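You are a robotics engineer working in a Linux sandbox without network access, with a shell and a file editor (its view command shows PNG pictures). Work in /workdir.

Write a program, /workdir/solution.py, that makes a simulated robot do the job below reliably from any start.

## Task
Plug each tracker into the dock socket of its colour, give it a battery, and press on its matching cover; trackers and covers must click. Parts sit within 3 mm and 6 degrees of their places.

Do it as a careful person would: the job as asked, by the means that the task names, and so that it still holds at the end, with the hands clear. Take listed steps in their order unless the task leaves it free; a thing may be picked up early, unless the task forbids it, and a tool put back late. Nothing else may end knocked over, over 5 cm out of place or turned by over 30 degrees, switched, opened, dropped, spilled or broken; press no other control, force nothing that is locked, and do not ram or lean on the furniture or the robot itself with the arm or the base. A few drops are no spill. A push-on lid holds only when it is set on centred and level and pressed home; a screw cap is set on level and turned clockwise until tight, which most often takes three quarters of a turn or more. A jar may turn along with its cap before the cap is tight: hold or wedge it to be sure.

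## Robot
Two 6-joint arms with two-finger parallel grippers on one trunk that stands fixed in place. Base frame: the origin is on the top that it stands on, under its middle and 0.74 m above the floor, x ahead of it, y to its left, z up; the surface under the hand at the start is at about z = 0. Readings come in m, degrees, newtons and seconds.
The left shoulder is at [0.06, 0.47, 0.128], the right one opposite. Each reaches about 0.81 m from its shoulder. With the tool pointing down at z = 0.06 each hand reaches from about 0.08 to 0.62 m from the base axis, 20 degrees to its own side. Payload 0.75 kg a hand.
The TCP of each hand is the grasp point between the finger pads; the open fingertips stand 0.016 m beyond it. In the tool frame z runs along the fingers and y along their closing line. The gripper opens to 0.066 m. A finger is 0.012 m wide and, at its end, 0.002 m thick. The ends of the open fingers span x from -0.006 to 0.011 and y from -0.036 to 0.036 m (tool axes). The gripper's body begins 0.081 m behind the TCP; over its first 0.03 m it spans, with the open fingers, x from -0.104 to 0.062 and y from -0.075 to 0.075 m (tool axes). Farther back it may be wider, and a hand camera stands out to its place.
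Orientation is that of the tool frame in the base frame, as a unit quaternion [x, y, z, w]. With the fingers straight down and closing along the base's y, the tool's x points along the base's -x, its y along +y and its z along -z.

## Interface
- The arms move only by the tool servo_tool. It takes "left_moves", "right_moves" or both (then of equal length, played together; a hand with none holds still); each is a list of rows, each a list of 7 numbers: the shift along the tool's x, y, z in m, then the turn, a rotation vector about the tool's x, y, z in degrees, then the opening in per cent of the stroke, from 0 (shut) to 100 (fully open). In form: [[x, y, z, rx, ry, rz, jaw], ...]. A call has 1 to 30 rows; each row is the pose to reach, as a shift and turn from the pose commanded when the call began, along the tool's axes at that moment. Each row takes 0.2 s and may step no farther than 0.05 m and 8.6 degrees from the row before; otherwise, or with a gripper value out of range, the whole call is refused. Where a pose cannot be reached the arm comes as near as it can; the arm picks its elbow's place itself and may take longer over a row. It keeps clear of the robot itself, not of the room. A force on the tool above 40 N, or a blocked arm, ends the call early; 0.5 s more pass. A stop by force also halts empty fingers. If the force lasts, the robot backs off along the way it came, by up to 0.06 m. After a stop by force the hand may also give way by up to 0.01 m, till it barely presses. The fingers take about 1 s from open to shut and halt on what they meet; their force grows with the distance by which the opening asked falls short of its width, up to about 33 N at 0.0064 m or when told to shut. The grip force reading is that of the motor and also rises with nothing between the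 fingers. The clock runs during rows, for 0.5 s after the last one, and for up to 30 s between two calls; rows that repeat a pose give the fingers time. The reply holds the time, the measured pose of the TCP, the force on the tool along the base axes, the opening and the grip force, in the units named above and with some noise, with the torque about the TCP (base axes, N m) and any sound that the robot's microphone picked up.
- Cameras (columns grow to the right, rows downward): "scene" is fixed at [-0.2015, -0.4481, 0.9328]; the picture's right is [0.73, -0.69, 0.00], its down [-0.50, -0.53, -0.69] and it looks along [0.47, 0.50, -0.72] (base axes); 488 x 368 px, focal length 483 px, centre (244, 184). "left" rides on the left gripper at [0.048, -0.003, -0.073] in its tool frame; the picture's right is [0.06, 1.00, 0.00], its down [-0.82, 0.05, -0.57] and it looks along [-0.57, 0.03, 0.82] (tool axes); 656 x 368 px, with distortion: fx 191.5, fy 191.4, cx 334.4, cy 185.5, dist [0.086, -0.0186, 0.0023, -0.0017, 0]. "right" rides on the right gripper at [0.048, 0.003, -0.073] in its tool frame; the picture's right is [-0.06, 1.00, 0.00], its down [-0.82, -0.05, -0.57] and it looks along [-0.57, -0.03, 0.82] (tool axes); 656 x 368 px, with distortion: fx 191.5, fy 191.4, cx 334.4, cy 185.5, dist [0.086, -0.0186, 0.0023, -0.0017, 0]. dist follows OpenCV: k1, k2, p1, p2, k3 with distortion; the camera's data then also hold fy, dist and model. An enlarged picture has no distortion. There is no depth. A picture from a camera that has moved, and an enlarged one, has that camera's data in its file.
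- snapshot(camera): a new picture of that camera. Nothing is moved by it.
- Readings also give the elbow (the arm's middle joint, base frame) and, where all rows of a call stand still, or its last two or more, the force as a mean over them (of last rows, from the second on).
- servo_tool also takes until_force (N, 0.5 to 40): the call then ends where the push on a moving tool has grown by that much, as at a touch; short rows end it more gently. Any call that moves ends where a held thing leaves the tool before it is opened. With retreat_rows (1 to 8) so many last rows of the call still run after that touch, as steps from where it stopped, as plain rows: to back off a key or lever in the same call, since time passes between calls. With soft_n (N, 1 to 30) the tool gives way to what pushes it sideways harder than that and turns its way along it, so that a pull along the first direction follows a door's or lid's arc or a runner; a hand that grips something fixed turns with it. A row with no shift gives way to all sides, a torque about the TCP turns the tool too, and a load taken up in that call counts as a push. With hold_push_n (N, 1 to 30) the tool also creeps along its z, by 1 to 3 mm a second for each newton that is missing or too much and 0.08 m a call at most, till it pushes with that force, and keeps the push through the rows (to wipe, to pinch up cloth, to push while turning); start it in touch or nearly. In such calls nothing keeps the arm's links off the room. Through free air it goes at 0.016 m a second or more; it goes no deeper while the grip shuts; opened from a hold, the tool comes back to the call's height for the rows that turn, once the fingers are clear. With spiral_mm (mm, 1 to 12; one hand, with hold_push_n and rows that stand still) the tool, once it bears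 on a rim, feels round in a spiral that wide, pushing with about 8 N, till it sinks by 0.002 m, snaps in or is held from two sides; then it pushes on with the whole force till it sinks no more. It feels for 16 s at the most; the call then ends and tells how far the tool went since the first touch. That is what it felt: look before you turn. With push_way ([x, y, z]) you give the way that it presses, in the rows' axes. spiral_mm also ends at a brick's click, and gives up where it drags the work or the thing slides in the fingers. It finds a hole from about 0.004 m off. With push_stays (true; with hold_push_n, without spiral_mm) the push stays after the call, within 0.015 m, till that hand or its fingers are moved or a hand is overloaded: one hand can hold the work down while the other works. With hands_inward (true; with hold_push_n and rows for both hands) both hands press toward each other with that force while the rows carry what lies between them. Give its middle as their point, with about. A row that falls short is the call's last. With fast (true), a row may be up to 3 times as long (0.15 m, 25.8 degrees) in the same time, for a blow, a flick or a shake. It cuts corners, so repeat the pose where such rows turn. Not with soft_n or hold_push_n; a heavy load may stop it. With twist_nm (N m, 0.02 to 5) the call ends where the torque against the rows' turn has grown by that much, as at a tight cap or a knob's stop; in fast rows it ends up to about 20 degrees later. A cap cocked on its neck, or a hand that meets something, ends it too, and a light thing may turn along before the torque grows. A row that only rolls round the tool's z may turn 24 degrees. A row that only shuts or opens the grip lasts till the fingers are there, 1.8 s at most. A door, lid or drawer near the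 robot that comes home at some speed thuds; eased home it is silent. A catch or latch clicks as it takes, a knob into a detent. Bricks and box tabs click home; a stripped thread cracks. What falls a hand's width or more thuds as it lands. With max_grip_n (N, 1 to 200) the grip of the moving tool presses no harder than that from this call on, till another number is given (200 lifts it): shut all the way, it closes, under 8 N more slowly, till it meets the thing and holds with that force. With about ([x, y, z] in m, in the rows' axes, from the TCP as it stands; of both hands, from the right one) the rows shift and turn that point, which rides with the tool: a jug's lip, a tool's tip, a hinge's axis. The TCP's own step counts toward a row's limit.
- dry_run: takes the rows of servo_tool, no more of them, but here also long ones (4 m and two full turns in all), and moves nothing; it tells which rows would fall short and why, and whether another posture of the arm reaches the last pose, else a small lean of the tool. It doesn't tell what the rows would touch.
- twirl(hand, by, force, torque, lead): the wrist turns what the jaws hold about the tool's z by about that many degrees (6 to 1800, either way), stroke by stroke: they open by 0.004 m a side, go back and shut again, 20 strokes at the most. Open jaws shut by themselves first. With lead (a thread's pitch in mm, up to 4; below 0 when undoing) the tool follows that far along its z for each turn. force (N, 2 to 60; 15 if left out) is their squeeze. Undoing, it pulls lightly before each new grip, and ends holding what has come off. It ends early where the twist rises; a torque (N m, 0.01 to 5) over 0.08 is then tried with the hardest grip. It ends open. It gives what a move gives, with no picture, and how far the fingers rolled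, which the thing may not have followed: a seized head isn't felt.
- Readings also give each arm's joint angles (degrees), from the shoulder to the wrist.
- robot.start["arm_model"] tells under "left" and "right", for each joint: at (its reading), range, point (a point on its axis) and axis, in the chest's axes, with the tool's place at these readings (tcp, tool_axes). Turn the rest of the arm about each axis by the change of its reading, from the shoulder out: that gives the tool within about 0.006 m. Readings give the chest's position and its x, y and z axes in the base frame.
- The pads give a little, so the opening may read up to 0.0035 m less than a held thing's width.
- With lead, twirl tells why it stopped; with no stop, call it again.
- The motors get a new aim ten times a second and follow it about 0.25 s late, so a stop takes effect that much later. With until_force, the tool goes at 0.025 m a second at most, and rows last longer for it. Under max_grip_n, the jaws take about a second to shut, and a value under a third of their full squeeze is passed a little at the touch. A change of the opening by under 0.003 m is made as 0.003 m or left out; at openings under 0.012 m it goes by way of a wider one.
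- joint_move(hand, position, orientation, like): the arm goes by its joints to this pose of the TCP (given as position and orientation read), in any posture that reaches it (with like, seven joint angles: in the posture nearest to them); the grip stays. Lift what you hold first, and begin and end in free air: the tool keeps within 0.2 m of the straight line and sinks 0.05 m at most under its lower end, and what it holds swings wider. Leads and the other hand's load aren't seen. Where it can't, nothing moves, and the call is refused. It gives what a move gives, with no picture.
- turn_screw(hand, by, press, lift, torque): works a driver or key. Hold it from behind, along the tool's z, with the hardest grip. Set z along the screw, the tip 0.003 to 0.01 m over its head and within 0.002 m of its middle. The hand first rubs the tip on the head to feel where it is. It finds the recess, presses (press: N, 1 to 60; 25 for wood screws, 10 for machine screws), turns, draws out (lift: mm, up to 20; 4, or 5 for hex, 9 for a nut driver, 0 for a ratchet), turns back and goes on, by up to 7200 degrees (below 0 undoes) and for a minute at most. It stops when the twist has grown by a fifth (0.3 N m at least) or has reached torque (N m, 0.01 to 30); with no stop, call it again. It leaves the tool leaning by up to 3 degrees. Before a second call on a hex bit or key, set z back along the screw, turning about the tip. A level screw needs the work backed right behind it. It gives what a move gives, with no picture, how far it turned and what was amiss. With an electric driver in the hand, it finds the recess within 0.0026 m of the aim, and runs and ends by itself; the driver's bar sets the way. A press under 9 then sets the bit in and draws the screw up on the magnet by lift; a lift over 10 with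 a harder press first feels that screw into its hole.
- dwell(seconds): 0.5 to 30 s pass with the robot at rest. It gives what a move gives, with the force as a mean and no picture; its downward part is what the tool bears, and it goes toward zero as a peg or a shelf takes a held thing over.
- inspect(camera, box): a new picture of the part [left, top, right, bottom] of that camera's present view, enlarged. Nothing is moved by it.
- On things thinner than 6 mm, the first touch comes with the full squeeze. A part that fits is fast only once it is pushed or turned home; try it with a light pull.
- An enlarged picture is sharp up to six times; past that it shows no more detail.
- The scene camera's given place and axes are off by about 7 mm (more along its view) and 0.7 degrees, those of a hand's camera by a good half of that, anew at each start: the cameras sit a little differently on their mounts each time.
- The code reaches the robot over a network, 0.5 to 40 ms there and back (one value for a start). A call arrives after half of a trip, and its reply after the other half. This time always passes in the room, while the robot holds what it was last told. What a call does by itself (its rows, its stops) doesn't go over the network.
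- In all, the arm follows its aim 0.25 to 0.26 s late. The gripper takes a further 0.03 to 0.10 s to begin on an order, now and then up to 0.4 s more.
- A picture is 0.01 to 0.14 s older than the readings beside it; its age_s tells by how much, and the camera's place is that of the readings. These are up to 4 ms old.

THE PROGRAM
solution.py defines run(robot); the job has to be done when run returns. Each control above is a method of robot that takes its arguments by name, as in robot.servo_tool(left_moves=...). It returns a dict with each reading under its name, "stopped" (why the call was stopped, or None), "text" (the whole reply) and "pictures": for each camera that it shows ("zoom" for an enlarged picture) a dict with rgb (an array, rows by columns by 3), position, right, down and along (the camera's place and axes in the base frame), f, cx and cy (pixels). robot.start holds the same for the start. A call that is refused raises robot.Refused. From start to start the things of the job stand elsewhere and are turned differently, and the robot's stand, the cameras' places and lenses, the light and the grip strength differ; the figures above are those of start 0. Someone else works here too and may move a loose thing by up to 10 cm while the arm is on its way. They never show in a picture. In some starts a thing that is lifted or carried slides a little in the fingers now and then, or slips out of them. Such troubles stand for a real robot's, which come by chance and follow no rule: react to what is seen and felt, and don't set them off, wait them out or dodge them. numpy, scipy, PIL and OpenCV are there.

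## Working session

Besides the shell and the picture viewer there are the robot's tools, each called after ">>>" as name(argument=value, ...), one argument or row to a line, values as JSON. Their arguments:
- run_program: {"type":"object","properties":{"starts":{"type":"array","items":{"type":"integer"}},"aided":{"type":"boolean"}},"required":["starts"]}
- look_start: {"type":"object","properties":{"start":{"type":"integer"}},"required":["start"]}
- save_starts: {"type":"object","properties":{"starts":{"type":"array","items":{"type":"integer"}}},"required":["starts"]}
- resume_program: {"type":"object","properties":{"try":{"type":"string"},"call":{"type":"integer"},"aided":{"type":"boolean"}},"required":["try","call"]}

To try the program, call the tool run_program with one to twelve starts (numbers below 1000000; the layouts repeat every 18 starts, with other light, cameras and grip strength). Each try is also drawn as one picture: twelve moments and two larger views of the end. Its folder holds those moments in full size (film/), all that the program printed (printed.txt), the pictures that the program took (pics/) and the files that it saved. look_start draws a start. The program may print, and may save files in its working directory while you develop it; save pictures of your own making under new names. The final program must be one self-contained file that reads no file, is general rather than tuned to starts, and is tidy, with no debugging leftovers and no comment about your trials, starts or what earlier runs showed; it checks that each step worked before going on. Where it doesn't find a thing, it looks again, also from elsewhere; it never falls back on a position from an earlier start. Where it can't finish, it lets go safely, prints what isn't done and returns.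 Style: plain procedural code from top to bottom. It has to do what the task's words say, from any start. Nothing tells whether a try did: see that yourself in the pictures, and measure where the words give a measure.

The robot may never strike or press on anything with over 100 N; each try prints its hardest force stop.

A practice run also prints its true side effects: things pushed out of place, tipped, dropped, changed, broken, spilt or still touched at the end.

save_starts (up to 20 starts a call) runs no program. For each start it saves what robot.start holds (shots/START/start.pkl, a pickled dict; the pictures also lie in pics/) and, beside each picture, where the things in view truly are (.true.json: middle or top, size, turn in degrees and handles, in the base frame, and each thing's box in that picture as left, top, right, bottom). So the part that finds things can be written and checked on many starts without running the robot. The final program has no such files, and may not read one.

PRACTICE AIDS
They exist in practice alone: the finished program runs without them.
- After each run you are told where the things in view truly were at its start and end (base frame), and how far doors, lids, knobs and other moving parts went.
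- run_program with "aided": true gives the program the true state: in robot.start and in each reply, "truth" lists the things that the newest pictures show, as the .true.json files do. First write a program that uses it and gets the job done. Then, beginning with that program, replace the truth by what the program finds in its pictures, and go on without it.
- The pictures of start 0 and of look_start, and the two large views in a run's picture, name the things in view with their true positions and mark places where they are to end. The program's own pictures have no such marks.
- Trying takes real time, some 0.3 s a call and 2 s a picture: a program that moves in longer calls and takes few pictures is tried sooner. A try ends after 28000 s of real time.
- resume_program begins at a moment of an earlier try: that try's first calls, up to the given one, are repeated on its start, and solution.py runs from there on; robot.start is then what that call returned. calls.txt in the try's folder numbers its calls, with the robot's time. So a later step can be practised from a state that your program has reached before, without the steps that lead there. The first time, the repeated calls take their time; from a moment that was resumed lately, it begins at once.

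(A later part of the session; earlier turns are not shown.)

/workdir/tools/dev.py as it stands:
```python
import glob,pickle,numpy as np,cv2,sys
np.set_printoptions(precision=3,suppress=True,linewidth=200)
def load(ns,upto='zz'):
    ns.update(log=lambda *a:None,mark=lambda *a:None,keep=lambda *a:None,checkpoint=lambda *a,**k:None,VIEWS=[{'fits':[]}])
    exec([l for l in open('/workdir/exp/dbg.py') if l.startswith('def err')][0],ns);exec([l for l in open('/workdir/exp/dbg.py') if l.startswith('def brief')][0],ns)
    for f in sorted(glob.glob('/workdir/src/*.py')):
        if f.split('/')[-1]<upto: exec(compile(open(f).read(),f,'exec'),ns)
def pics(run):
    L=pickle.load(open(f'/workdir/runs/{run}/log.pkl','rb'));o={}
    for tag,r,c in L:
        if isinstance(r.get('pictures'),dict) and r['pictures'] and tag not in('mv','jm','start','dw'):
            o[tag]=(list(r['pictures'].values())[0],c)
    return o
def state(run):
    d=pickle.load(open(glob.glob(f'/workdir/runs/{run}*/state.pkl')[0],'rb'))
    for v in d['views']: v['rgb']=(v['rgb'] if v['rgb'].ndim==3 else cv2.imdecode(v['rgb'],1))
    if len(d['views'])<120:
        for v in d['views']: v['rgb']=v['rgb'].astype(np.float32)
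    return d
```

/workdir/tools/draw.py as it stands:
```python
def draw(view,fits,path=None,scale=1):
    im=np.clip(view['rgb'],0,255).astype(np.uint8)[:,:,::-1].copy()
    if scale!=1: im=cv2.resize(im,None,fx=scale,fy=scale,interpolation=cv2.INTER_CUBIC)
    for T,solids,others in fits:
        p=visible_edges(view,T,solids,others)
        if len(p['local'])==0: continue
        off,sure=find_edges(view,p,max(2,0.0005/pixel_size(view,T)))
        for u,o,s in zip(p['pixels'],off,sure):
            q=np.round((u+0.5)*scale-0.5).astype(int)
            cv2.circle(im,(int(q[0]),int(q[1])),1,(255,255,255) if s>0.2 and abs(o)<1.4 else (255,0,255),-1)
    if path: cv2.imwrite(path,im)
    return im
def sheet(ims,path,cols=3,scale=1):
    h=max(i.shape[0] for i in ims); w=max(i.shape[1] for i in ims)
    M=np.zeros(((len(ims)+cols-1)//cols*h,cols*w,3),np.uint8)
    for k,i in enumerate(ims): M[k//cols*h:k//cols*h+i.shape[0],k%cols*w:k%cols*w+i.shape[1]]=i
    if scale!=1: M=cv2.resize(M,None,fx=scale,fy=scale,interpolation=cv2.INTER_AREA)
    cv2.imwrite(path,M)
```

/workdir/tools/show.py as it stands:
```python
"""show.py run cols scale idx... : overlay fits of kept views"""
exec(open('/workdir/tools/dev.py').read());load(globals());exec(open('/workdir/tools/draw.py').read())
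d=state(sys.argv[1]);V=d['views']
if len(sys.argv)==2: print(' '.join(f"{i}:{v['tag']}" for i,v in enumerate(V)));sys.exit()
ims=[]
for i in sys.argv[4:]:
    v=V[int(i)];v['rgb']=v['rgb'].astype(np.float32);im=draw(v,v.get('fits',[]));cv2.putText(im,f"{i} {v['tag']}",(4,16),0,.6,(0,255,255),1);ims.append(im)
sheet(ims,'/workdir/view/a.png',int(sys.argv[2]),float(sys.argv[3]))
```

```bash
cd /workdir && for s in 0 2 4 5; do tail -1 runs/019_start$s/log.txt; done; grep -n "PICK\|deliver\|seated\|stands\|heard\|LOST\|BAD\|NO " runs/019_start0/log.txt | cut -c1-170 | sed -n 1,200p
```

```text
[815/214] real 1933 cpu 418
[2317/443] real 5764 cpu 1072
[1279/260] real 3106 cpu 593
[5168/899] real 14030 cpu 2750
27:[66/33] PICK tracker blue left [0.21 0.18] (0, 1, 0) w 0.049600000000000005 lean 45.0 cost 4.6 2
38:[80/37]  deliver None [0.14 0.08 0.01] 3.5
47:[93/40] PICK tracker blue left [0.14 0.08] (0, 0, 1) w 0.049600000000000005 lean 0.0 cost 0.0 1
57:[106/44]  deliver 0 [0.34 0.13 0.04] 0.0
84:[122/49]   stands at [ 0.9 -0.7  1.  -0.4 -0.3 -0.1]
86:[124/49] !! heard: snap
88:[128/50]   seated tra bl [337. 131.  33.] up(0, 0, 1) a0.84 r0.98 v1.00 m1193 ok [-0.3  0.6 -1.5 -0.4 -0.5 -0.1]
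89:[128/50] PICK tracker orange left [0.43 0.47] (0, 1, 0) w 0.049600000000000005 lean 41.0 cost 4.6 2
100:[143/54]  deliver None [0.14 0.08 0.01] 3.8
109:[156/57] PICK tracker orange left [0.14 0.08] (0, 0, 1) w 0.049600000000000005 lean 0.0 cost 0.0 1
120:[169/61]  deliver 0 [0.34 0.04 0.04] 0.0
161:[201/66]   stands at [ 1.  -0.8  0.2 -0.1 -0.6  0.1]
163:[203/66] !! heard: snap
165:[207/67]   seated tra or [337.  45.  34.] up(0, 0, 1) a1.00 r0.95 v1.00 m1295 ok [ 1.   0.1 -0.5 -0.5 -3.4  0.1]
166:[207/67] PICK tracker green left [0.19 0.35] (0, 1, 0) w 0.049600000000000005 lean 9.0 cost 7.2 3
177:[220/71]  deliver None [0.12 0.15 0.01] 7.1
185:[232/74] PICK tracker green right [0.12 0.15] (0, 1, 0) w 0.049600000000000005 lean 45.0 cost 4.5 2
198:[250/78]  deliver None [0.14 0.08 0.01] 3.5
207:[263/81] PICK tracker green right [0.14 0.08] (0, 0, 1) w 0.049600000000000005 lean 0.0 cost 0.0 1
208:[263/81]   NO ROUTE right [70. 27. 94. 56. 38. 94.] [ 82.  46.  45.   2.  86. -38.]
209:[263/81] PICK tracker green right [0.14 0.08] (0, 0, 1) w 0.049600000000000005 lean 0.0 cost 0.0 1
210:[263/81]   NO ROUTE right [70. 27. 94. 56. 38. 94.] [ 82.  45.  48.   2.  84. 142.]
211:[263/81] PICK tracker green right [0.14 0.08] (0, 0, 1) w 0.02765 lean 0.0 cost 1.3 1
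226:[281/85]  deliver 0 [ 0.33 -0.04  0.04] 0.1
251:[299/89]   stands at [ 0.6 -0.7  1.1  0.6  0.  -0.1]
257:[305/89] !! heard: snap
259:[309/90]   seated tra gr [335. -39.  35.] up(0, 0, 1) a0.84 r0.94 v1.00 m597 ok [ 0.3  0.6  0.8 -0.4  0.3  0.2]
260:[309/90] PICK battery yellow right [ 0.48 -0.26] (0, 0, 1) w 0.0296 lean 0.0 cost 0.0 1
270:[322/94]  deliver 5 [ 0.33 -0.04  0.05] 0.7
288:[336/97]   stands at [ 0.6  0.5 14.3  0.5 -0.4 -0.1]
311:[356/99]   stands at [ 0.4 -0.3 -1.9  0.9  0.   0.1]
312:[360/100]   seated bat ye [335. -40.  44.] up(0, 0, 1) a0.62 r0.77 v1.00 m23 POOR [ 0.9 -0.3 -4.3 -0.1  1.3  0. ]
325:[376/101]   seated bat ye [335. -40.  44.] up(0, 0, 1) a0.62 r0.77 v1.00 m27 POOR [ 0.8  0.  -4.2 -0.2  1.3 -0.1]
340:[394/102]   seated bat ye [335. -40.  44.] up(0, 0, 1) a0.61 r0.77 v1.00 m30 POOR [ 0.8 -0.  -4.2 -0.2  1.2  0.5]
351:[407/102] PICK battery yellow left [0.25 0.08] (0, 0, 1) w 0.0296 lean 0.0 cost 0.1 1
363:[423/106]  deliver 3 [0.34 0.04 0.05] 1.4
397:[447/111]   stands at [ 0.3 -0.1  0.2 -0.4  0.5 -0.4]
398:[451/112]   seated bat ye [336.  45.  45.] up(0, 0, 1) a0.99 r0.79 v1.00 m35 POOR [-0.4  0.  -3.5 -0.3 -1.4 -0.1]
409:[465/113]   seated bat ye [335.  45.  44.] up(0, 0, 1) a0.99 r0.80 v1.00 m54 POOR [-0.8  0.  -3.5 -0.4 -1.4 -0.2]
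421:[480/114]   seated bat ye [335.  46.  45.] up(0, 0, 1) a1.00 r0.79 v1.00 m47 POOR [-0.6  0.6 -3.3 -0.3 -1.4  0.1]
432:[493/114] PICK battery yellow left [ 0.12 -0.03] (0, 0, 1) w 0.0296 lean 20.0 cost 2.9 2
446:[510/118]  deliver 0 [0.34 0.13 0.05] 1.7
480:[537/123]   stands at [ 0.4 -0.8 14.8 -0.1 -0.   0.2]
510:[558/127]   stands at [ 0.2  1.7 16.6  0.1  0.2  0. ]
543:[581/131]   stands at [ 0.9 -0.3  1.2  0.1 -0.5 -0.2]
544:[585/132]   seated bat ye [338. 130.  45.] up(0, 0, 1) a1.00 r1.00 v1.00 m27 POOR [-0.1  0.2 -3.2  0.6  0.  -0.3]
558:[603/133]   seated bat ye [337. 130.  45.] up(0, 0, 1) a1.00 r0.98 v0.73 m24 POOR [-0.3 -0.1 -3.   0.3 -0.2 -0.5]
559:[603/133] PICK battery yellow left [0.34 0.05] (0, 0, 1) w 0.0296 lean 1.0 cost 3.7 1
561:[607/135] PICK battery yellow right [ 0.34 -0.04] (0, 0, 1) w 0.0296 lean 1.0 cost 4.1 1
590:[714/192] PICK cover blue left [0.34 0.53] (0, 0, 1) w 0.049600000000000005 lean 0.0 cost 0.0 1
600:[727/196]  deliver 0 [0.34 0.13 0.06] 0.0
631:[750/201]   stands at [ 0.6 -0.6  9.5 -0.6 -0.1 -0.2]
640:[762/202]   seated cov bl [341. 131.  62.] up(0, 0, 1) a0.78 r0.99 v1.00 m1324 ok [ 3.3  0.4  3.6 -0.3  3.2  0.4]
641:[762/202] PICK cover blue left [0.34 0.13] (0, 0, 1) w 0.049600000000000005 lean 3.0 cost 0.3 1
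655:[778/208]  deliver 0 [0.34 0.13 0.06] 0.1
692:[806/213]   stands at [ 0.5 -0.6  5.8 -0.4 -0.3 -0.3]
695:[809/213] !! heard: snap
697:[813/214]   seated cov bl [338. 131.  59.] up(0, 0, 1) a0.78 r0.99 v1.00 m1294 ok [ 0.4  0.6  0.3 -0.5 -1.5 -0.4]
```

```bash
cd /workdir
for s in 0 2 4 5; do stat -c '%y %n' runs/019_start$s/log.txt runs/019_start$s/ck_*.pkl | sort | sed -n '1p;$p'; done; for s in 2 4 5; do echo == $s; grep "PICK\|seated\|stands\|heard\|LOST\|BAD\|NO \|stopped" runs/019_start$s/log.txt | cut -c1-130 | awk '/stopped/{n++; if(n>3) next} !/stopped/{if(n>3) print "   ...", n, "stops"; n=0} {print}' | head -70; done
```

```text
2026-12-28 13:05:42.735742925 +0000 runs/019_start0/ck_66.pkl
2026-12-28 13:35:09.191026794 +0000 runs/019_start0/log.txt
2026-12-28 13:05:59.786806036 +0000 runs/019_start2/ck_68.pkl
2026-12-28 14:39:00.510854733 +0000 runs/019_start2/log.txt
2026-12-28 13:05:51.608482180 +0000 runs/019_start4/ck_68.pkl
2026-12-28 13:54:42.122974119 +0000 runs/019_start4/log.txt
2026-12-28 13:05:56.215100800 +0000 runs/019_start5/ck_69.pkl
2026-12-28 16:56:45.698483553 +0000 runs/019_start5/log.txt
== 2
[68/34] PICK tracker blue left [0.52 0.31] (0, 1, 0) w 0.049600000000000005 lean 20.0 cost 8.4 3
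[93/41] PICK tracker blue left [0.5  0.37] (0, 1, 0) w 0.049600000000000005 lean 45.0 cost 4.5 2
[118/48] PICK tracker blue left [0.5  0.38] (0, 0, 1) w 0.049600000000000005 lean 0.0 cost 0.0 1
[162/57]   stands at [ 1.4 -1.  -1.  -0.2 -0.2 -0.1]
[163/57] !! heard: snap
[167/58]   seated tra bl [331.  85.  34.] up(0, 0, 1) a0.96 r0.98 v1.00 m1242 ok [ 2.   0.7 -0.7  0.5 -4.3 -0.4]
[167/58] PICK tracker orange left [0.25 0.15] (0, 1, 0) w 0.049600000000000005 lean 1.0 cost 7.0 3
[193/65] PICK tracker orange right [ 0.14 -0.07] (0, 1, 0) w 0.049600000000000005 lean 45.0 cost 4.5 2
[224/72] PICK tracker orange left [ 0.14 -0.08] (0, 0, 1) w 0.049600000000000005 lean 0.0 cost 0.0 1
[240/76]   NO ROUTE left [  80.   43.   52.    5.   84. -156.] [  58.   39.   53.    6.   86. -118.]
[241/77]   NO ROUTE left [  80.   43.   52.    5.   84. -156.] [  58.   39.   53.    6.   86. -118.]
[242/78]   NO ROUTE left [  80.   43.   52.    5.   84. -156.] [  58.   39.   53.    6.   86. -118.]
[243/79]   NO ROUTE left [  80.   43.   52.    5.   84. -156.] [80. 45. 47.  4. 86. 24.]
[244/80]   NO ROUTE left [  80.   43.   52.    5.   84. -156.] [80. 45. 47.  4. 86. 24.]
[245/81]   NO ROUTE left [  80.   43.   52.    5.   84. -156.] [80. 45. 47.  4. 86. 24.]
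[248/81] PICK tracker orange right [ 0.14 -0.08] (0, 0, 1) w 0.049600000000000005 lean 0.0 cost 0.0 1
[248/81]   NO ROUTE left [  80.   43.   43.    5.   92. -156.] [  0. -26. 118.   0.  88.   0.]
[253/83]   NO ROUTE left [  80.   42.   43.    5.   93. -156.] [ 55.  12.  66.   5. 101. -31.]
[254/83]   NO ROUTE left [  80.   42.   43.    5.   93. -156.] [ 33. -12.  95.   5.  96. -53.]
[255/83]   NO ROUTE left [  80.   42.   43.    5.   93. -156.] [ -5. -20. 102.   5.  97. -91.]
[255/83]   NO ROUTE left [  80.   42.   43.    5.   93. -156.] [  0. -26. 118.   0.  88.   0.]
[258/85] PICK tracker orange left [ 0.14 -0.08] (0, 0, 1) w 0.049600000000000005 lean 1.0 cost 0.0 1
[259/85]   NO ROUTE left [  80.   42.   42.    5.   93. -156.] [80. 46. 44.  5. 89. 22.]
[259/85] PICK tracker orange right [ 0.14 -0.08] (0, 0, 1) w 0.049600000000000005 lean 1.0 cost 0.0 1
[259/85]   NO ROUTE left [  80.   42.   42.    5.   93. -156.] [  0. -26. 118.   0.  88.   0.]
[261/85] !! stopped in row 3 (right hand): the force on the tool passed its limit at 40 N (the readings are from after the stop) (
[261/85] PICK tracker orange right [ 0.14 -0.08] (0, 0, 1) w 0.049600000000000005 lean 1.0 cost 0.8 1
[263/85]   NO ROUTE right [ 81.  -6. 112.   2.  68. 146.] [ 78.  12. 103.   3.  63. -39.]
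[263/85] PICK tracker orange left [ 0.14 -0.08] (0, 0, 1) w 0.049600000000000005 lean 1.0 cost 0.8 1
[264/85]   NO ROUTE left [  1. -27. 116.  -2.  89.   1.] [  81.   44.   47.    5.   87. -157.]
[264/85] PICK tracker orange left [ 0.14 -0.08] (0, 0, 1) w 0.02765 lean 1.0 cost 1.3 1
[313/94]   stands at [ 1.5 -1.2  0.1 -0.7 -0.9 -0.4]
[319/94] !! heard: snap
[323/95]   seated tra or [330.   1.  34.] up(0, 0, 1) a0.91 r0.97 v1.00 m884 ok [ 0.9  1.  -1.   0.6  0.  -0.2]
[323/95] PICK tracker green left [0.16 0.13] (0, 1, 0) w 0.049600000000000005 lean 0.0 cost 7.0 3
[351/102] PICK tracker green right [ 0.14 -0.07] (0, 1, 0) w 0.049600000000000005 lean 45.0 cost 4.5 2
[383/109] PICK tracker green right [ 0.14 -0.08] (0, 0, 1) w 0.049600000000000005 lean 0.0 cost 0.0 1
[400/113]   NO ROUTE right [ 79.  13. 101.   3.  64. -41.] [  54.   24.   79.    3.   76. -125.]
[401/114]   NO ROUTE right [ 79.  13. 101.   3.  64. -41.] [  54.   24.   79.    3.   76. -125.]
[402/115]   NO ROUTE right [ 79.  13. 101.   3.  64. -41.] [  54.   24.   79.    3.   76. -125.]
[403/116]   NO ROUTE right [ 79.  13. 101.   3.  64. -41.] [ 78.  12. 103.   1.  65. 139.]
[404/117]   NO ROUTE right [ 79.  13. 101.   3.  64. -41.] [ 78.  12. 103.   1.  65. 139.]
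[405/118]   NO ROUTE right [ 79.  13. 101.   3.  64. -41.] [ 78.  12. 103.   1.  65. 139.]
[408/118] PICK tracker green right [ 0.14 -0.08] (0, 0, 1) w 0.049600000000000005 lean 1.0 cost 0.0 1
[408/118]   NO ROUTE right [ 79.  10.  96.   3.  72. -41.] [ 78.   9.  96.   1.  73. 140.]
[408/118] PICK tracker green right [ 0.14 -0.08] (0, 0, 1) w 0.02765 lean 1.0 cost 1.3 1
[408/118]   NO ROUTE right [ 79.  10.  96.   3.  72. -41.] [78. 10. 95.  1. 74. 49.]
[408/118] PICK tracker green right [ 0.14 -0.08] (0, 0, 1) w 0.049600000000000005 lean 9.0 cost 1.5 1
[411/120] PICK tracker green right [ 0.14 -0.07] (0, 0, 1) w 0.049600000000000005 lean 1.0 cost 1.0 1
[411/120]   NO ROUTE right [ 76.   5. 104.   8.  64. -45.] [ 79.  15.  99.   2.  66. -40.]
[411/120] PICK tracker green right [ 0.14 -0.07] (0, 0, 1) w 0.02765 lean 1.0 cost 1.4 1
[411/120]   NO ROUTE right [ 76.   5. 104.   8.  64. -45.] [  79.   14.  100.    2.   65. -130.]
[411/120] PICK tracker green left [ 0.14 -0.07] (0, 0, 1) w 0.049600000000000005 lean 1.0 cost 2.5 2
[411/120]   NO ROUTE right [ 76.   5. 104.   8.  64. -45.] [  0. -26. 118.   0.  88.   0.]
[412/120] !! stopped in row 20 (left hand): the force on the tool passed its limit at 40 N (the readings are from after the stop) 
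[412/120] PICK tracker green left [ 0.14 -0.07] (0, 0, 1) w 0.049600000000000005 lean 9.0 cost 2.8 2
[412/120]   NO ROUTE right [ 76.   5. 105.   9.  64. -44.] [  0. -26. 118.   0.  88.   0.]
[412/120]   NO ROUTE left [66. 33. 59.  3. 84. 18.] [  79.   52.   34.    8.  101. -157.]
[412/120] PICK tracker green left [ 0.14 -0.07] (0, 0, 1) w 0.02765 lean 1.0 cost 2.9 2
[412/120]   NO ROUTE right [ 76.   5. 105.   9.  64. -44.] [  0. -26. 118.   0.  88.   0.]
[422/128] PICK tracker green right [ 0.14 -0.07] (0, 0, 1) w 0.049600000000000005 lean 0.0 cost 0.0 1
[424/128]   NO ROUTE right [ 76.   5. 105.   9.  64. -44.] [ 78.  13. 102.   2.  64. 139.]
[424/128] PICK tracker green right [ 0.14 -0.07] (0, 0, 1) w 0.049600000000000005 lean 0.0 cost 0.8 1
[425/128] !! stopped in row 8 (left hand): the force on the tool passed its limit at 40 N (the readings are from after the stop) (
[425/128]   NO ROUTE right [ 77.   4. 105.   9.  64. -44.] [ 78.  13. 101.   2.  64. -40.]
[425/128] PICK tracker green right [ 0.14 -0.07] (0, 0, 1) w 0.02765 lean 0.0 cost 1.3 1
[426/128]   NO ROUTE right [ 77.   4. 105.   9.  64. -44.] [ 78.  13. 101.   2.  64.  49.]
[426/128] PICK tracker green right [ 0.14 -0.07] (0, 0, 1) w 0.02765 lean 0.0 cost 1.4 1
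[426/128]   NO ROUTE right [ 77.   4. 105.   9.  64. -44.] [  78.   13.  102.    2.   64. -130.]
[426/128] PICK tracker green left [ 0.14 -0.07] (0, 0, 1) w 0.049600000000000005 lean 0.0 cost 2.5 2
== 4
[68/34] PICK tracker blue left [ 0.23 -0.03] (0, 1, 0) w 0.049600000000000005 lean 0.0 cost 7.6 3
[94/41] PICK tracker blue right [0.16 0.01] (0, 1, 0) w 0.049600000000000005 lean 45.0 cost 5.1 2
[123/48] PICK tracker blue left [0.16 0.  ] (0, 0, 1) w 0.049600000000000005 lean 0.0 cost 0.6 1
[155/55]   stands at [ 0.1 -0.5  1.1 -0.3 -0.5 -0.2]
[156/55] !! heard: snap
[160/56]   seated tra bl [330. 138.  34.] up(0, 0, 1) a1.00 r0.97 v1.00 m1714 ok [ 0.4  0.3 -0.3  0.6  0.6 -0. ]
[160/56] PICK tracker orange left [0.28 0.46] (0, 1, 0) w 0.049600000000000005 lean 0.0 cost 7.7 3
[184/63] PICK tracker orange left [0.31 0.41] (0, 1, 0) w 0.049600000000000005 lean 45.0 cost 5.1 2
[209/70] PICK tracker orange left [0.12 0.26] (0, 0, 1) w 0.049600000000000005 lean 0.0 cost 0.6 1
[242/77]   stands at [-0.5 -0.3  0.7 -1.1 -0.3 -0.1]
[246/77] !! heard: snap
[250/78]   seated tra or [332.  53.  34.] up(0, 0, 1) a1.00 r0.96 v1.00 m1309 ok [ 1.6  0.  -0.2 -0.2 -3.2  0.1]
[250/78] PICK tracker green left [0.49 0.3 ] (0, 1, 0) w 0.049600000000000005 lean 45.0 cost 5.3 2
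[275/85] PICK tracker green right [ 0.12 -0.22] (0, 0, 1) w 0.049600000000000005 lean 0.0 cost 0.6 1
[307/92]   stands at [ 0.1  0.2 13.9  0.5  0.   0.2]
[333/96]   stands at [ 0.7  0.6 12.1  0.5 -0.  -0.2]
[365/100]   stands at [-0.9  0.3  0.5  0.6 -0.3 -0.1]
[368/100] !! heard: snap
[372/101]   seated tra gr [332. -32.  34.] up(0, 0, 1) a1.00 r0.95 v1.00 m1222 ok [ 1.4  0.5 -0.3  0.8 -3.6 -0.5]
[372/101] PICK battery yellow right [ 0.42 -0.12] (0, 0, 1) w 0.0296 lean 1.0 cost 1.5 1
[419/110]   stands at [-0.5 -0.  14.4  0.1 -0.2 -0.1]
[441/114]   stands at [ 0.2  0.4 21.1 -0.3 -0.5  0.3]
[468/118]   stands at [ 1.2  1.2 15.8  0.4 -0.3 -0.5]
[499/122]   stands at [-0.9  0.2 -1.9 -0.1 -0.6 -0.1]
[503/123]   seated bat ye [330. -31.  44.] up(0, 0, 1) a0.98 r0.85 v1.00 m73 POOR [-0.   0.8 -4.1  0.2 -1.4 -0.1]
[519/124]   seated bat ye [330. -32.  44.] up(0, 0, 1) a1.00 r0.83 v1.00 m55 POOR [ 0.   0.4 -4.   0.2 -1.3 -0.2]
[530/125]   seated bat ye [330. -32.  44.] up(0, 0, 1) a1.00 r0.82 v1.00 m61 POOR [-0.5  0.  -4.1  0.3 -1.3 -0.5]
[542/125] PICK battery yellow left [0.45 0.06] (0, 0, 1) w 0.0296 lean 0.0 cost 1.5 1
[595/134]   stands at [-0.  -0.4 16.8 -0.5 -0.5  0.2]
[615/138]   stands at [-0.3 -1.1 -0.9 -0.3 -0.1 -0. ]
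[619/139]   seated bat ye [331.  53.  45.] up(0, 0, 1) a1.00 r0.81 v1.00 m35 POOR [ 0.7  0.1 -3.2  0.  -1.2  0. ]
[636/140]   seated bat ye [331.  53.  45.] up(0, 0, 1) a0.97 r0.83 v1.00 m26 POOR [ 0.7 -0.4 -3.4 -0.3 -1.4  0.1]
[651/141]   seated bat ye [331.  52.  44.] up(0, 0, 1) a1.00 r0.82 v1.00 m21 POOR [ 0.8 -0.4 -3.5 -0.1 -1.4  0. ]
[667/141] PICK battery yellow right [ 0.13 -0.1 ] (0, 0, 1) w 0.0296 lean 0.0 cost 2.4 1
[693/147] !! stopped in row 5 (right hand): the force on the tool passed its limit at 40 N (the readings are from after the stop);
[700/148] !! stopped in row 5 (right hand): the force on the tool passed its limit at 40 N (the readings are from after the stop);
[708/149] !! stopped in row 1 (right hand): the force on the tool passed its limit at 40 N (the readings are from after the stop);
   ... 4 stops
[716/150]   stands at [ 2.7  3.7 28.2  1.3 -0.6 -0.4]
[724/151] !! stopped in row 5 (right hand): the force on the tool passed its limit at 40 N (the readings are from after the stop);
[731/152] !! stopped in row 5 (right hand): the force on the tool passed its limit at 42 N (the readings are from after the stop);
[741/154] !! stopped in row 4 (right hand): the force on the tool passed its limit at 41 N (the readings are from after the stop);
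[742/154]   stands at [ 2.2  3.8 30.2  0.6 -0.5 -0.1]
[750/155] !! stopped in row 5 (right hand): the force on the tool passed its limit at 43 N (the readings are from after the stop);
[758/156] !! stopped in row 5 (right hand): the force on the tool passed its limit at 41 N (the readings are from after the stop);
[766/157] !! stopped in row 5 (right hand): the force on the tool passed its limit at 40 N (the readings are from after the stop);
   ... 4 stops
[773/158]   stands at [ 3.2  3.1 29.8  0.6 -0.9  0.2]
[782/159] !! stopped in row 3 (right hand): the force on the tool passed its limit at 40 N (the readings are from after the stop);
[789/160] !! stopped in row 5 (right hand): the force on the tool passed its limit at 40 N (the readings are from after the stop);
[796/161] !! stopped in row 5 (right hand): the force on the tool passed its limit at 40 N (the readings are from after the stop);
   ... 4 stops
[803/162]   stands at [ 1.8  2.7 30.1  1.1 -0.8  0.1]
[810/163] !! stopped in row 5 (right hand): the force on the tool passed its limit at 40 N (the readings are from after the stop);
[816/164] !! stopped in row 5 (right hand): the force on the tool passed its limit at 40 N (the readings are from after the stop);
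[823/165] !! stopped in row 5 (right hand): the force on the tool passed its limit at 41 N (the readings are from after the stop);
   ... 4 stops
[831/166]   stands at [ 2.9  3.6 30.   0.9 -1.1  0.2]
[838/167] !! stopped in row 5 (right hand): the force on the tool passed its limit at 41 N (the readings are from after the stop);
[844/168] !! stopped in row 5 (right hand): the force on the tool passed its limit at 40 N (the readings are from after the stop);
[851/169] !! stopped in row 5 (right hand): the force on the tool passed its limit at 41 N (the readings are from after the stop);
   ... 4 stops
[859/170]   stands at [ 2.3  2.5 30.1  0.8 -0.7  0.3]
[875/174] PICK battery yellow left [0.18 0.  ] (0, 0, 1) w 0.0296 lean 0.0 cost 1.5 1
[917/182]   stands at [ 0.8 -0.6 -2.3 -0.3 -0.4 -0.2]
[921/183]   seated bat ye [332. 138.  45.] up(0, 0, 1) a0.69 r0.85 v1.00 m96 ok [ 2.   0.1 -3.3 -0.  -1.6 -0.2]
[934/184]   seated bat ye [332. 138.  45.] up(0, 0, 1) a0.64 r0.84 v1.00 m107 ok [ 2.3 -0.1 -3.1 -0.1 -1.7 -0.2]
[948/185]   seated bat ye [332. 138.  45.] up(0, 0, 1) a0.62 r0.81 v1.00 m95 ok [ 2.3  0.2 -3.3 -0.1 -2.  -0.2]
[958/185] !! stopped in row 4 (left hand): the force on the tool passed its limit at 44 N (the readings are from after the stop); 
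[958/185]     press [-0.1  0.2  0.5 -1.  -0.9 -0.1] [-3.5  4.7 -0.3] 3 stopped in row 4 (left hand): the force on the tool passed 
== 5
[69/35] PICK tracker blue left [0.39 0.4 ] (0, 1, 0) w 0.049600000000000005 lean 40.0 cost 4.5 2
[94/42] PICK tracker blue left [0.12 0.12] (0, 0, 1) w 0.049600000000000005 lean 0.0 cost 0.0 1
[144/51]   stands at [-0.2  0.  14.4 -0.2  0.1  0.4]
[167/55]   stands at [ 0.8  0.1  0.1 -0.8 -0.9  0.4]
[169/55] !! heard: snap
[173/56]   seated tra bl [336.  84.  33.] up(0, 0, 1) a0.76 r0.98 v1.00 m1104 ok [-0.2  0.4 -1.6 -0.2 -0.8  0.3]
[173/56] PICK tracker orange left [0.43 0.11] (0, 1, 0) w 0.049600000000000005 lean 10.0 cost 7.5 3
[207/63] PICK tracker orange left [ 0.18 -0.11] (0, 1, 0) w 0.049600000000000005 lean 45.0 cost 4.5 2
[238/70] PICK tracker orange left [0.16 0.12] (0, 0, 1) w 0.049600000000000005 lean 0.0 cost 0.0 1
[281/79]   stands at [ 0.7 -0.3  0.2 -0.3 -0.1 -0.1]
[286/79] !! heard: snap
[290/80]   seated tra or [338.  -2.  34.] up(0, 0, 1) a1.00 r0.99 v1.00 m1333 ok [ 1.9  0.3 -0.4 -0.3 -4.5 -0.2]
[290/80] PICK tracker green right [ 0.44 -0.04] (0, 1, 0) w 0.049600000000000005 lean 9.0 cost 7.6 3
[323/87] PICK tracker green right [ 0.18 -0.09] (0, 1, 0) w 0.049600000000000005 lean 45.0 cost 4.5 2
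[349/94] PICK tracker green right [ 0.18 -0.1 ] (0, 0, 1) w 0.049600000000000005 lean 0.0 cost 0.0 1
[380/101]   stands at [ 0.4  0.8  0.2  0.2 -0.1  0.1]
[382/101] !! heard: snap
[386/102]   seated tra gr [335. -86.  35.] up(0, 0, 1) a0.69 r0.96 v1.00 m1136 ok [-0.   0.6  0.3 -0.  -0.6 -0. ]
[386/102] PICK battery yellow right [ 0.28 -0.15] (0, 0, 1) w 0.0296 lean 0.0 cost 0.1 1
[445/111]   stands at [-0.3  0.8 -3.2  0.7 -0.3  0.2]
[449/112]   seated bat ye [336.  -1.  45.] up(0, 0, 1) a1.00 r0.78 v1.00 m29 POOR [-0.2  1.2 -3.2  0.4 -1.7  0.4]
[462/113]   seated bat ye [336.  -1.  44.] up(0, 0, 1) a1.00 r0.78 v1.00 m2 POOR [ 0.2  1.1 -4.2  0.4 -1.8  0.1]
[481/114]   seated bat ye [336.  -1.  44.] up(0, 0, 1) a1.00 r0.79 v1.00 m13 POOR [ 0.4  1.2 -4.   0.3 -1.8 -0.6]
[493/114] PICK battery yellow right [ 0.32 -0.19] (0, 0, 1) w 0.0296 lean 0.0 cost 0.0 1
[549/123]   stands at [ 0.6  0.9  9.4  0.5 -1.   0.3]
[553/124]   seated bat ye [336. -86.  47.] up(0, 0, 1) a0.84 r0.89 v1.00 m121 ok [ 1.1  1.  -1.4 -0.8 -1.4 -0.3]
[553/124] PICK battery yellow right [ 0.13 -0.34] (0, 0, 1) w 0.0296 lean 10.0 cost 2.5 1
[577/130] !! stopped in row 5 (right hand): the force on the tool passed its limit at 40 N (the readings are from after the stop);
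[584/131] !! stopped in row 5 (right hand): the force on the tool passed its limit at 40 N (the readings are from after the stop);
[592/132] !! stopped in row 5 (right hand): the force on the tool passed its limit at 40 N (the readings are from after the stop);
   ... 4 stops
[601/133]   stands at [ 2.   2.2 27.3  1.2 -0.7  0.2]
[610/134] !! stopped in row 5 (right hand): the force on the tool passed its limit at 40 N (the readings are from after the stop);
[617/135] !! stopped in row 5 (right hand): the force on the tool passed its limit at 40 N (the readings are from after the stop);
[625/136] !! stopped in row 5 (right hand): the force on the tool passed its limit at 40 N (the readings are from after the stop);
   ... 4 stops
[634/137]   stands at [ 1.5  2.9 29.1  1.5 -0.9  0.3]
[643/138] !! stopped in row 5 (right hand): the force on the tool passed its limit at 40 N (the readings are from after the stop);
[650/139] !! stopped in row 5 (right hand): the force on the tool passed its limit at 40 N (the readings are from after the stop);
[657/140] !! stopped in row 5 (right hand): the force on the tool passed its limit at 40 N (the readings are from after the stop);
   ... 4 stops
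[665/141]   stands at [ 2.5  3.3 29.6  1.4 -0.9  0.4]
[673/142] !! stopped in row 5 (right hand): the force on the tool passed its limit at 40 N (the readings are from after the stop);
[680/143] !! stopped in row 5 (right hand): the force on the tool passed its limit at 40 N (the readings are from after the stop);
[688/144] !! stopped in row 5 (right hand): the force on the tool passed its limit at 40 N (the readings are from after the stop);
   ... 4 stops
[696/145]   stands at [ 1.1  2.1 30.2  1.  -1.2  0.3]
[705/146] !! stopped in row 5 (right hand): the force on the tool passed its limit at 43 N (the readings are from after the stop);
[712/147] !! stopped in row 5 (right hand): the force on the tool passed its limit at 40 N (the readings are from after the stop);
[719/148] !! stopped in row 5 (right hand): the force on the tool passed its limit at 40 N (the readings are from after the stop);
   ... 4 stops
[728/149]   stands at [ 1.4  3.6 29.3  0.5 -0.5  0.1]
[738/150] !! stopped in row 5 (right hand): the force on the tool passed its limit at 40 N (the readings are from after the stop);
[745/151] !! stopped in row 5 (right hand): the force on the tool passed its limit at 40 N (the readings are from after the stop);
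[752/152] !! stopped in row 5 (right hand): the force on the tool passed its limit at 40 N (the readings are from after the stop);
   ... 4 stops
[761/153]   stands at [ 2.2  1.2 29.6  0.6 -0.9  0.2]
[777/157] PICK battery yellow right [ 0.16 -0.1 ] (0, 0, 1) w 0.0296 lean 0.0 cost 0.0 1
[801/163] !! stopped in row 5 (right hand): the force on the tool passed its limit at 40 N (the readings are from after the stop);
[808/164] !! stopped in row 5 (right hand): the force on the tool passed its limit at 40 N (the readings are from after the stop);
[815/165] !! stopped in row 5 (right hand): the force on the tool passed its limit at 40 N (the readings are from after the stop);
   ... 4 stops
[824/166]   stands at [ 1.7  1.5 25.9  0.8 -0.5  0.1]
[834/167] !! stopped in row 5 (right hand): the force on the tool passed its limit at 40 N (the readings are from after the stop);
[844/169] !! stopped in row 4 (right hand): the force on the tool passed its limit at 40 N (the readings are from after the stop);
[851/170] !! stopped in row 5 (right hand): the force on the tool passed its limit at 40 N (the readings are from after the stop);
[852/170]   stands at [ 1.2  1.9 29.1  0.7 -0.5  0.4]
[860/171] !! stopped in row 5 (right hand): the force on the tool passed its limit at 40 N (the readings are from after the stop);
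[866/172] !! stopped in row 5 (right hand): the force on the tool passed its limit at 40 N (the readings are from after the stop);
[873/173] !! stopped in row 5 (right hand): the force on the tool passed its limit at 40 N (the readings are from after the stop);
```

```bash
cd /workdir && sed -n '260,312p' runs/019_start0/log.txt | cut -c1-150; python3 tools/show.py 019_start0 3 0.95 93 94 96 97 99 100; head -c 900 shots/0/pics/*scene.true.json
```

```text
[309/90] PICK battery yellow right [ 0.48 -0.26] (0, 0, 1) w 0.0296 lean 0.0 cost 0.0 1
[312/91]   recognise bat ye [ 479. -252.   -1.] up(0, 0, 1) a0.79 r0.94 v1.00 m560 ok [560, 560, 203, 200, 73, 75, 53, 559] [-0.5  2.3 -0.8  0.3  0.1 
[314/92]     settle [-1.6  0.1 -8.5] [-0.  0.  0.]
[315/92]     settle [ 0.4 -0.4 -0.7] [-0.  0.  0.]
[316/93]   close bat ye [ 479. -252.   -1.] up(0, 0, 1) a0.75 r0.96 v1.00 m581 ok [ 0.2  0.   0.1  0.5 -0.5  0.1]
[316/93]     down [  0.4  -0.6 -10.6] [4.2 1.5 5.9]
[317/93]     down [ 0.4 -0.8 -8.5] [2.9 0.3 5.9]
[318/93]     down [ 0.5 -0.4 -3.5] [2.2 0.9 5.8]
[319/93]     down [-0.  -0.6  0.2] [2.2 1.  5.5]
[322/94]   grip bat ye [ 481. -251.   53.] up(0, 0, 1) a0.68 r0.97 v0.86 m548 ok [ 0.3 -0.1 -1.1  0.2 -0.6  0.2] 0.0288
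[322/94]  deliver 5 [ 0.33 -0.04  0.05] 0.7
[324/95]   grip bat ye [329. -35.  97.] up(0, 0, 1) a0.82 r0.94 v0.87 m507 ok [ 0.9 -0.   1.  -0.1  2.8 -0. ] 0.0288
[326/96]   grip bat ye [332. -40.  75.] up(0, 0, 1) a0.76 r0.93 v0.88 m517 ok [ 0.   0.   0.  -0.2  0.  -0. ] 0.0288
[326/96]   seat [-0.2  0.2 -0.2 -0.1  0.1  0. ] 0.87 138
[326/96]   miss [ 2.4  0.1 -7.6] 0.8
[326/96]     settle [ 2.2  0.3 -7.4] [-0.3 -0.6 -0.6]
[327/96]     settle [-0.9 -0.8 -7.8] [-0.3  0.7  0.5]
[328/96]     settle [ 0.4  0.8 -3.9] [0. 0. 0.]
[329/96]     settle [-0.4 -0.4 -4.3] [-0.4  0.7  0.2]
[330/96]     settle [ 2.  -1.4 -2.6] [-0.  0. -0.]
[331/96]     settle [ 0.1 -0.  -0.5] [-0.  0. -0.]
[332/97]   grip bat ye [334. -39.  68.] up(0, 0, 1) a0.70 r0.95 v0.87 m519 ok [ 0.  -0.1 -0.1  0.5 -0.1  0.3] 0.0288
[332/97]   seat [ 0.   0.2 -0.6 -0.1  0.1  0. ] 0.88 137
[332/97]   miss [ 0.1 -0.2 -1.1] 0.4
[333/97]     lower 2.3 20.7 [4.  7.5 6.1] 3
[334/97]     lower 3.2 17.5 [3.1 7.4 5.6] 3
[335/97]     lower 0.8 16.7 [4.  5.3 5.4] 3
[336/97]     lower 0.4 16.2 [2.8 6.  9.1] 3
[336/97]   stands at [ 0.6  0.5 14.3  0.5 -0.4 -0.1]
[339/98]   grip bat ye [334. -39.  76.] up(0, 0, 1) a0.68 r0.97 v0.87 m561 ok [ 0.   0.  -0.1 -0.  -0.1  0.1] 0.0288
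[339/98]   seat [-0.3  0.1 -0.   0.   0.1  0.1] 0.86 156
[339/98]   miss [-0.3 -0.3 -8.2] 0.6
[339/98]     settle [-0.3 -0.  -8.1] [-0.  0.  0.]
[340/98]     settle [-0.1 -0.1 -9.1] [-0.  0.  0.]
[341/98]     settle [-0.2 -0.4 -4.2] [-0.7  0.8  0.1]
[342/98]     settle [ 0.  -0.8 -6.6] [-0.  0. -0.]
[343/98]     settle [ 0.5 -0.5 -2.4] [-0.7  0.6 -0.2]
[344/98]     settle [-0.1 -0.6 -7. ] [-0.8  0.2 -0.1]
[345/98]     settle [-0.2 -0.1 -2.5] [-0. -0.  0.]
[347/99]   grip bat ye [335. -40.  68.] up(0, 0, 1) a0.69 r0.92 v0.87 m503 ok [-0.1  0.   0.1 -0.1  0.  -0.1] 0.0288
[347/99]   seat [ 0.1  0.3 -0.9 -0.2  0.1  0. ] 0.89 137
[347/99]   miss [-0.2  0.5 -1. ] 0.7
[348/99]     lower 2.8 20.2 [1.9 3.4 5.9] 3
[349/99]     lower 2.5 17.7 [2.7 4.2 6.6] 3
[350/99]     lower 2.5 15.2 [2.1 4.3 6.1] 3
[351/99]     lower 3.6 11.6 [2.4 3.6 7. ] 3
[352/99]     lower 3.8 7.8 [3.7 6.6 6.6] 3
[353/99]     lower 2.0 5.8 [1.8 4.5 7.2] 3
[354/99]     lower 3.3 2.5 [1.2 4.5 7. ] 3
[355/99]     lower 2.3 0.2 [ 3.5  7.8 11.2] 3
[356/99]     lower 0.0 0.2 [ 7.6 12.5 16.8] 3
[356/99]   stands at [ 0.4 -0.3 -1.9  0.9  0.   0.1]
[360/100]   seated bat ye [335. -40.  44.] up(0, 0, 1) a0.62 r0.77 v1.00 m23 POOR [ 0.9 -0.3 -4.3 -0.1  1.3  0. ]
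{"time_s": 0.0, "things": [{"name": "backup battery", "centre": [0.123, -0.024, 0.016], "size": [0.03, 0.012, 0.032], "yaw": 138.0, "tilt": 0, "foot_top_z": [0.0, 0.032], "box": [209, 302, 224, 314]}, {"name": "backup battery", "centre": [0.249, 0.08, 0.016], "size": [0.03, 0.012, 0.032], "yaw": -56.0, "tilt": 0, "foot_top_z": [0.0, 0.032], "box": [222, 239, 236, 253]}, {"name": "backup battery", "centre": [0.483, -0.245, 0.016], "size": [0.03, 0.012, 0.032], "yaw": -105.0, "tilt": 0, "foot_top_z": [0.0, 0.032], "box": [395, 265, 411, 285]}, {"name": "blue tracker", "centre": [0.205, 0.171, 0.014], "size": [0.05, 0.028, 0.042], "yaw": -24.0, "tilt": 90, "foot_top_z": [0.0, 0.028], "box": [178, 224, 202, 246]}, {"name": "blue tracker cover", "centre": [0.332, 0.531, 0.013], "size": [0.05, 0.028, 0.025], "yaw": 31.0, "tilt": 0, "foot_top_z": [0.0, 0.025], "box": [138, 130, 155, 149]}, {"na
```

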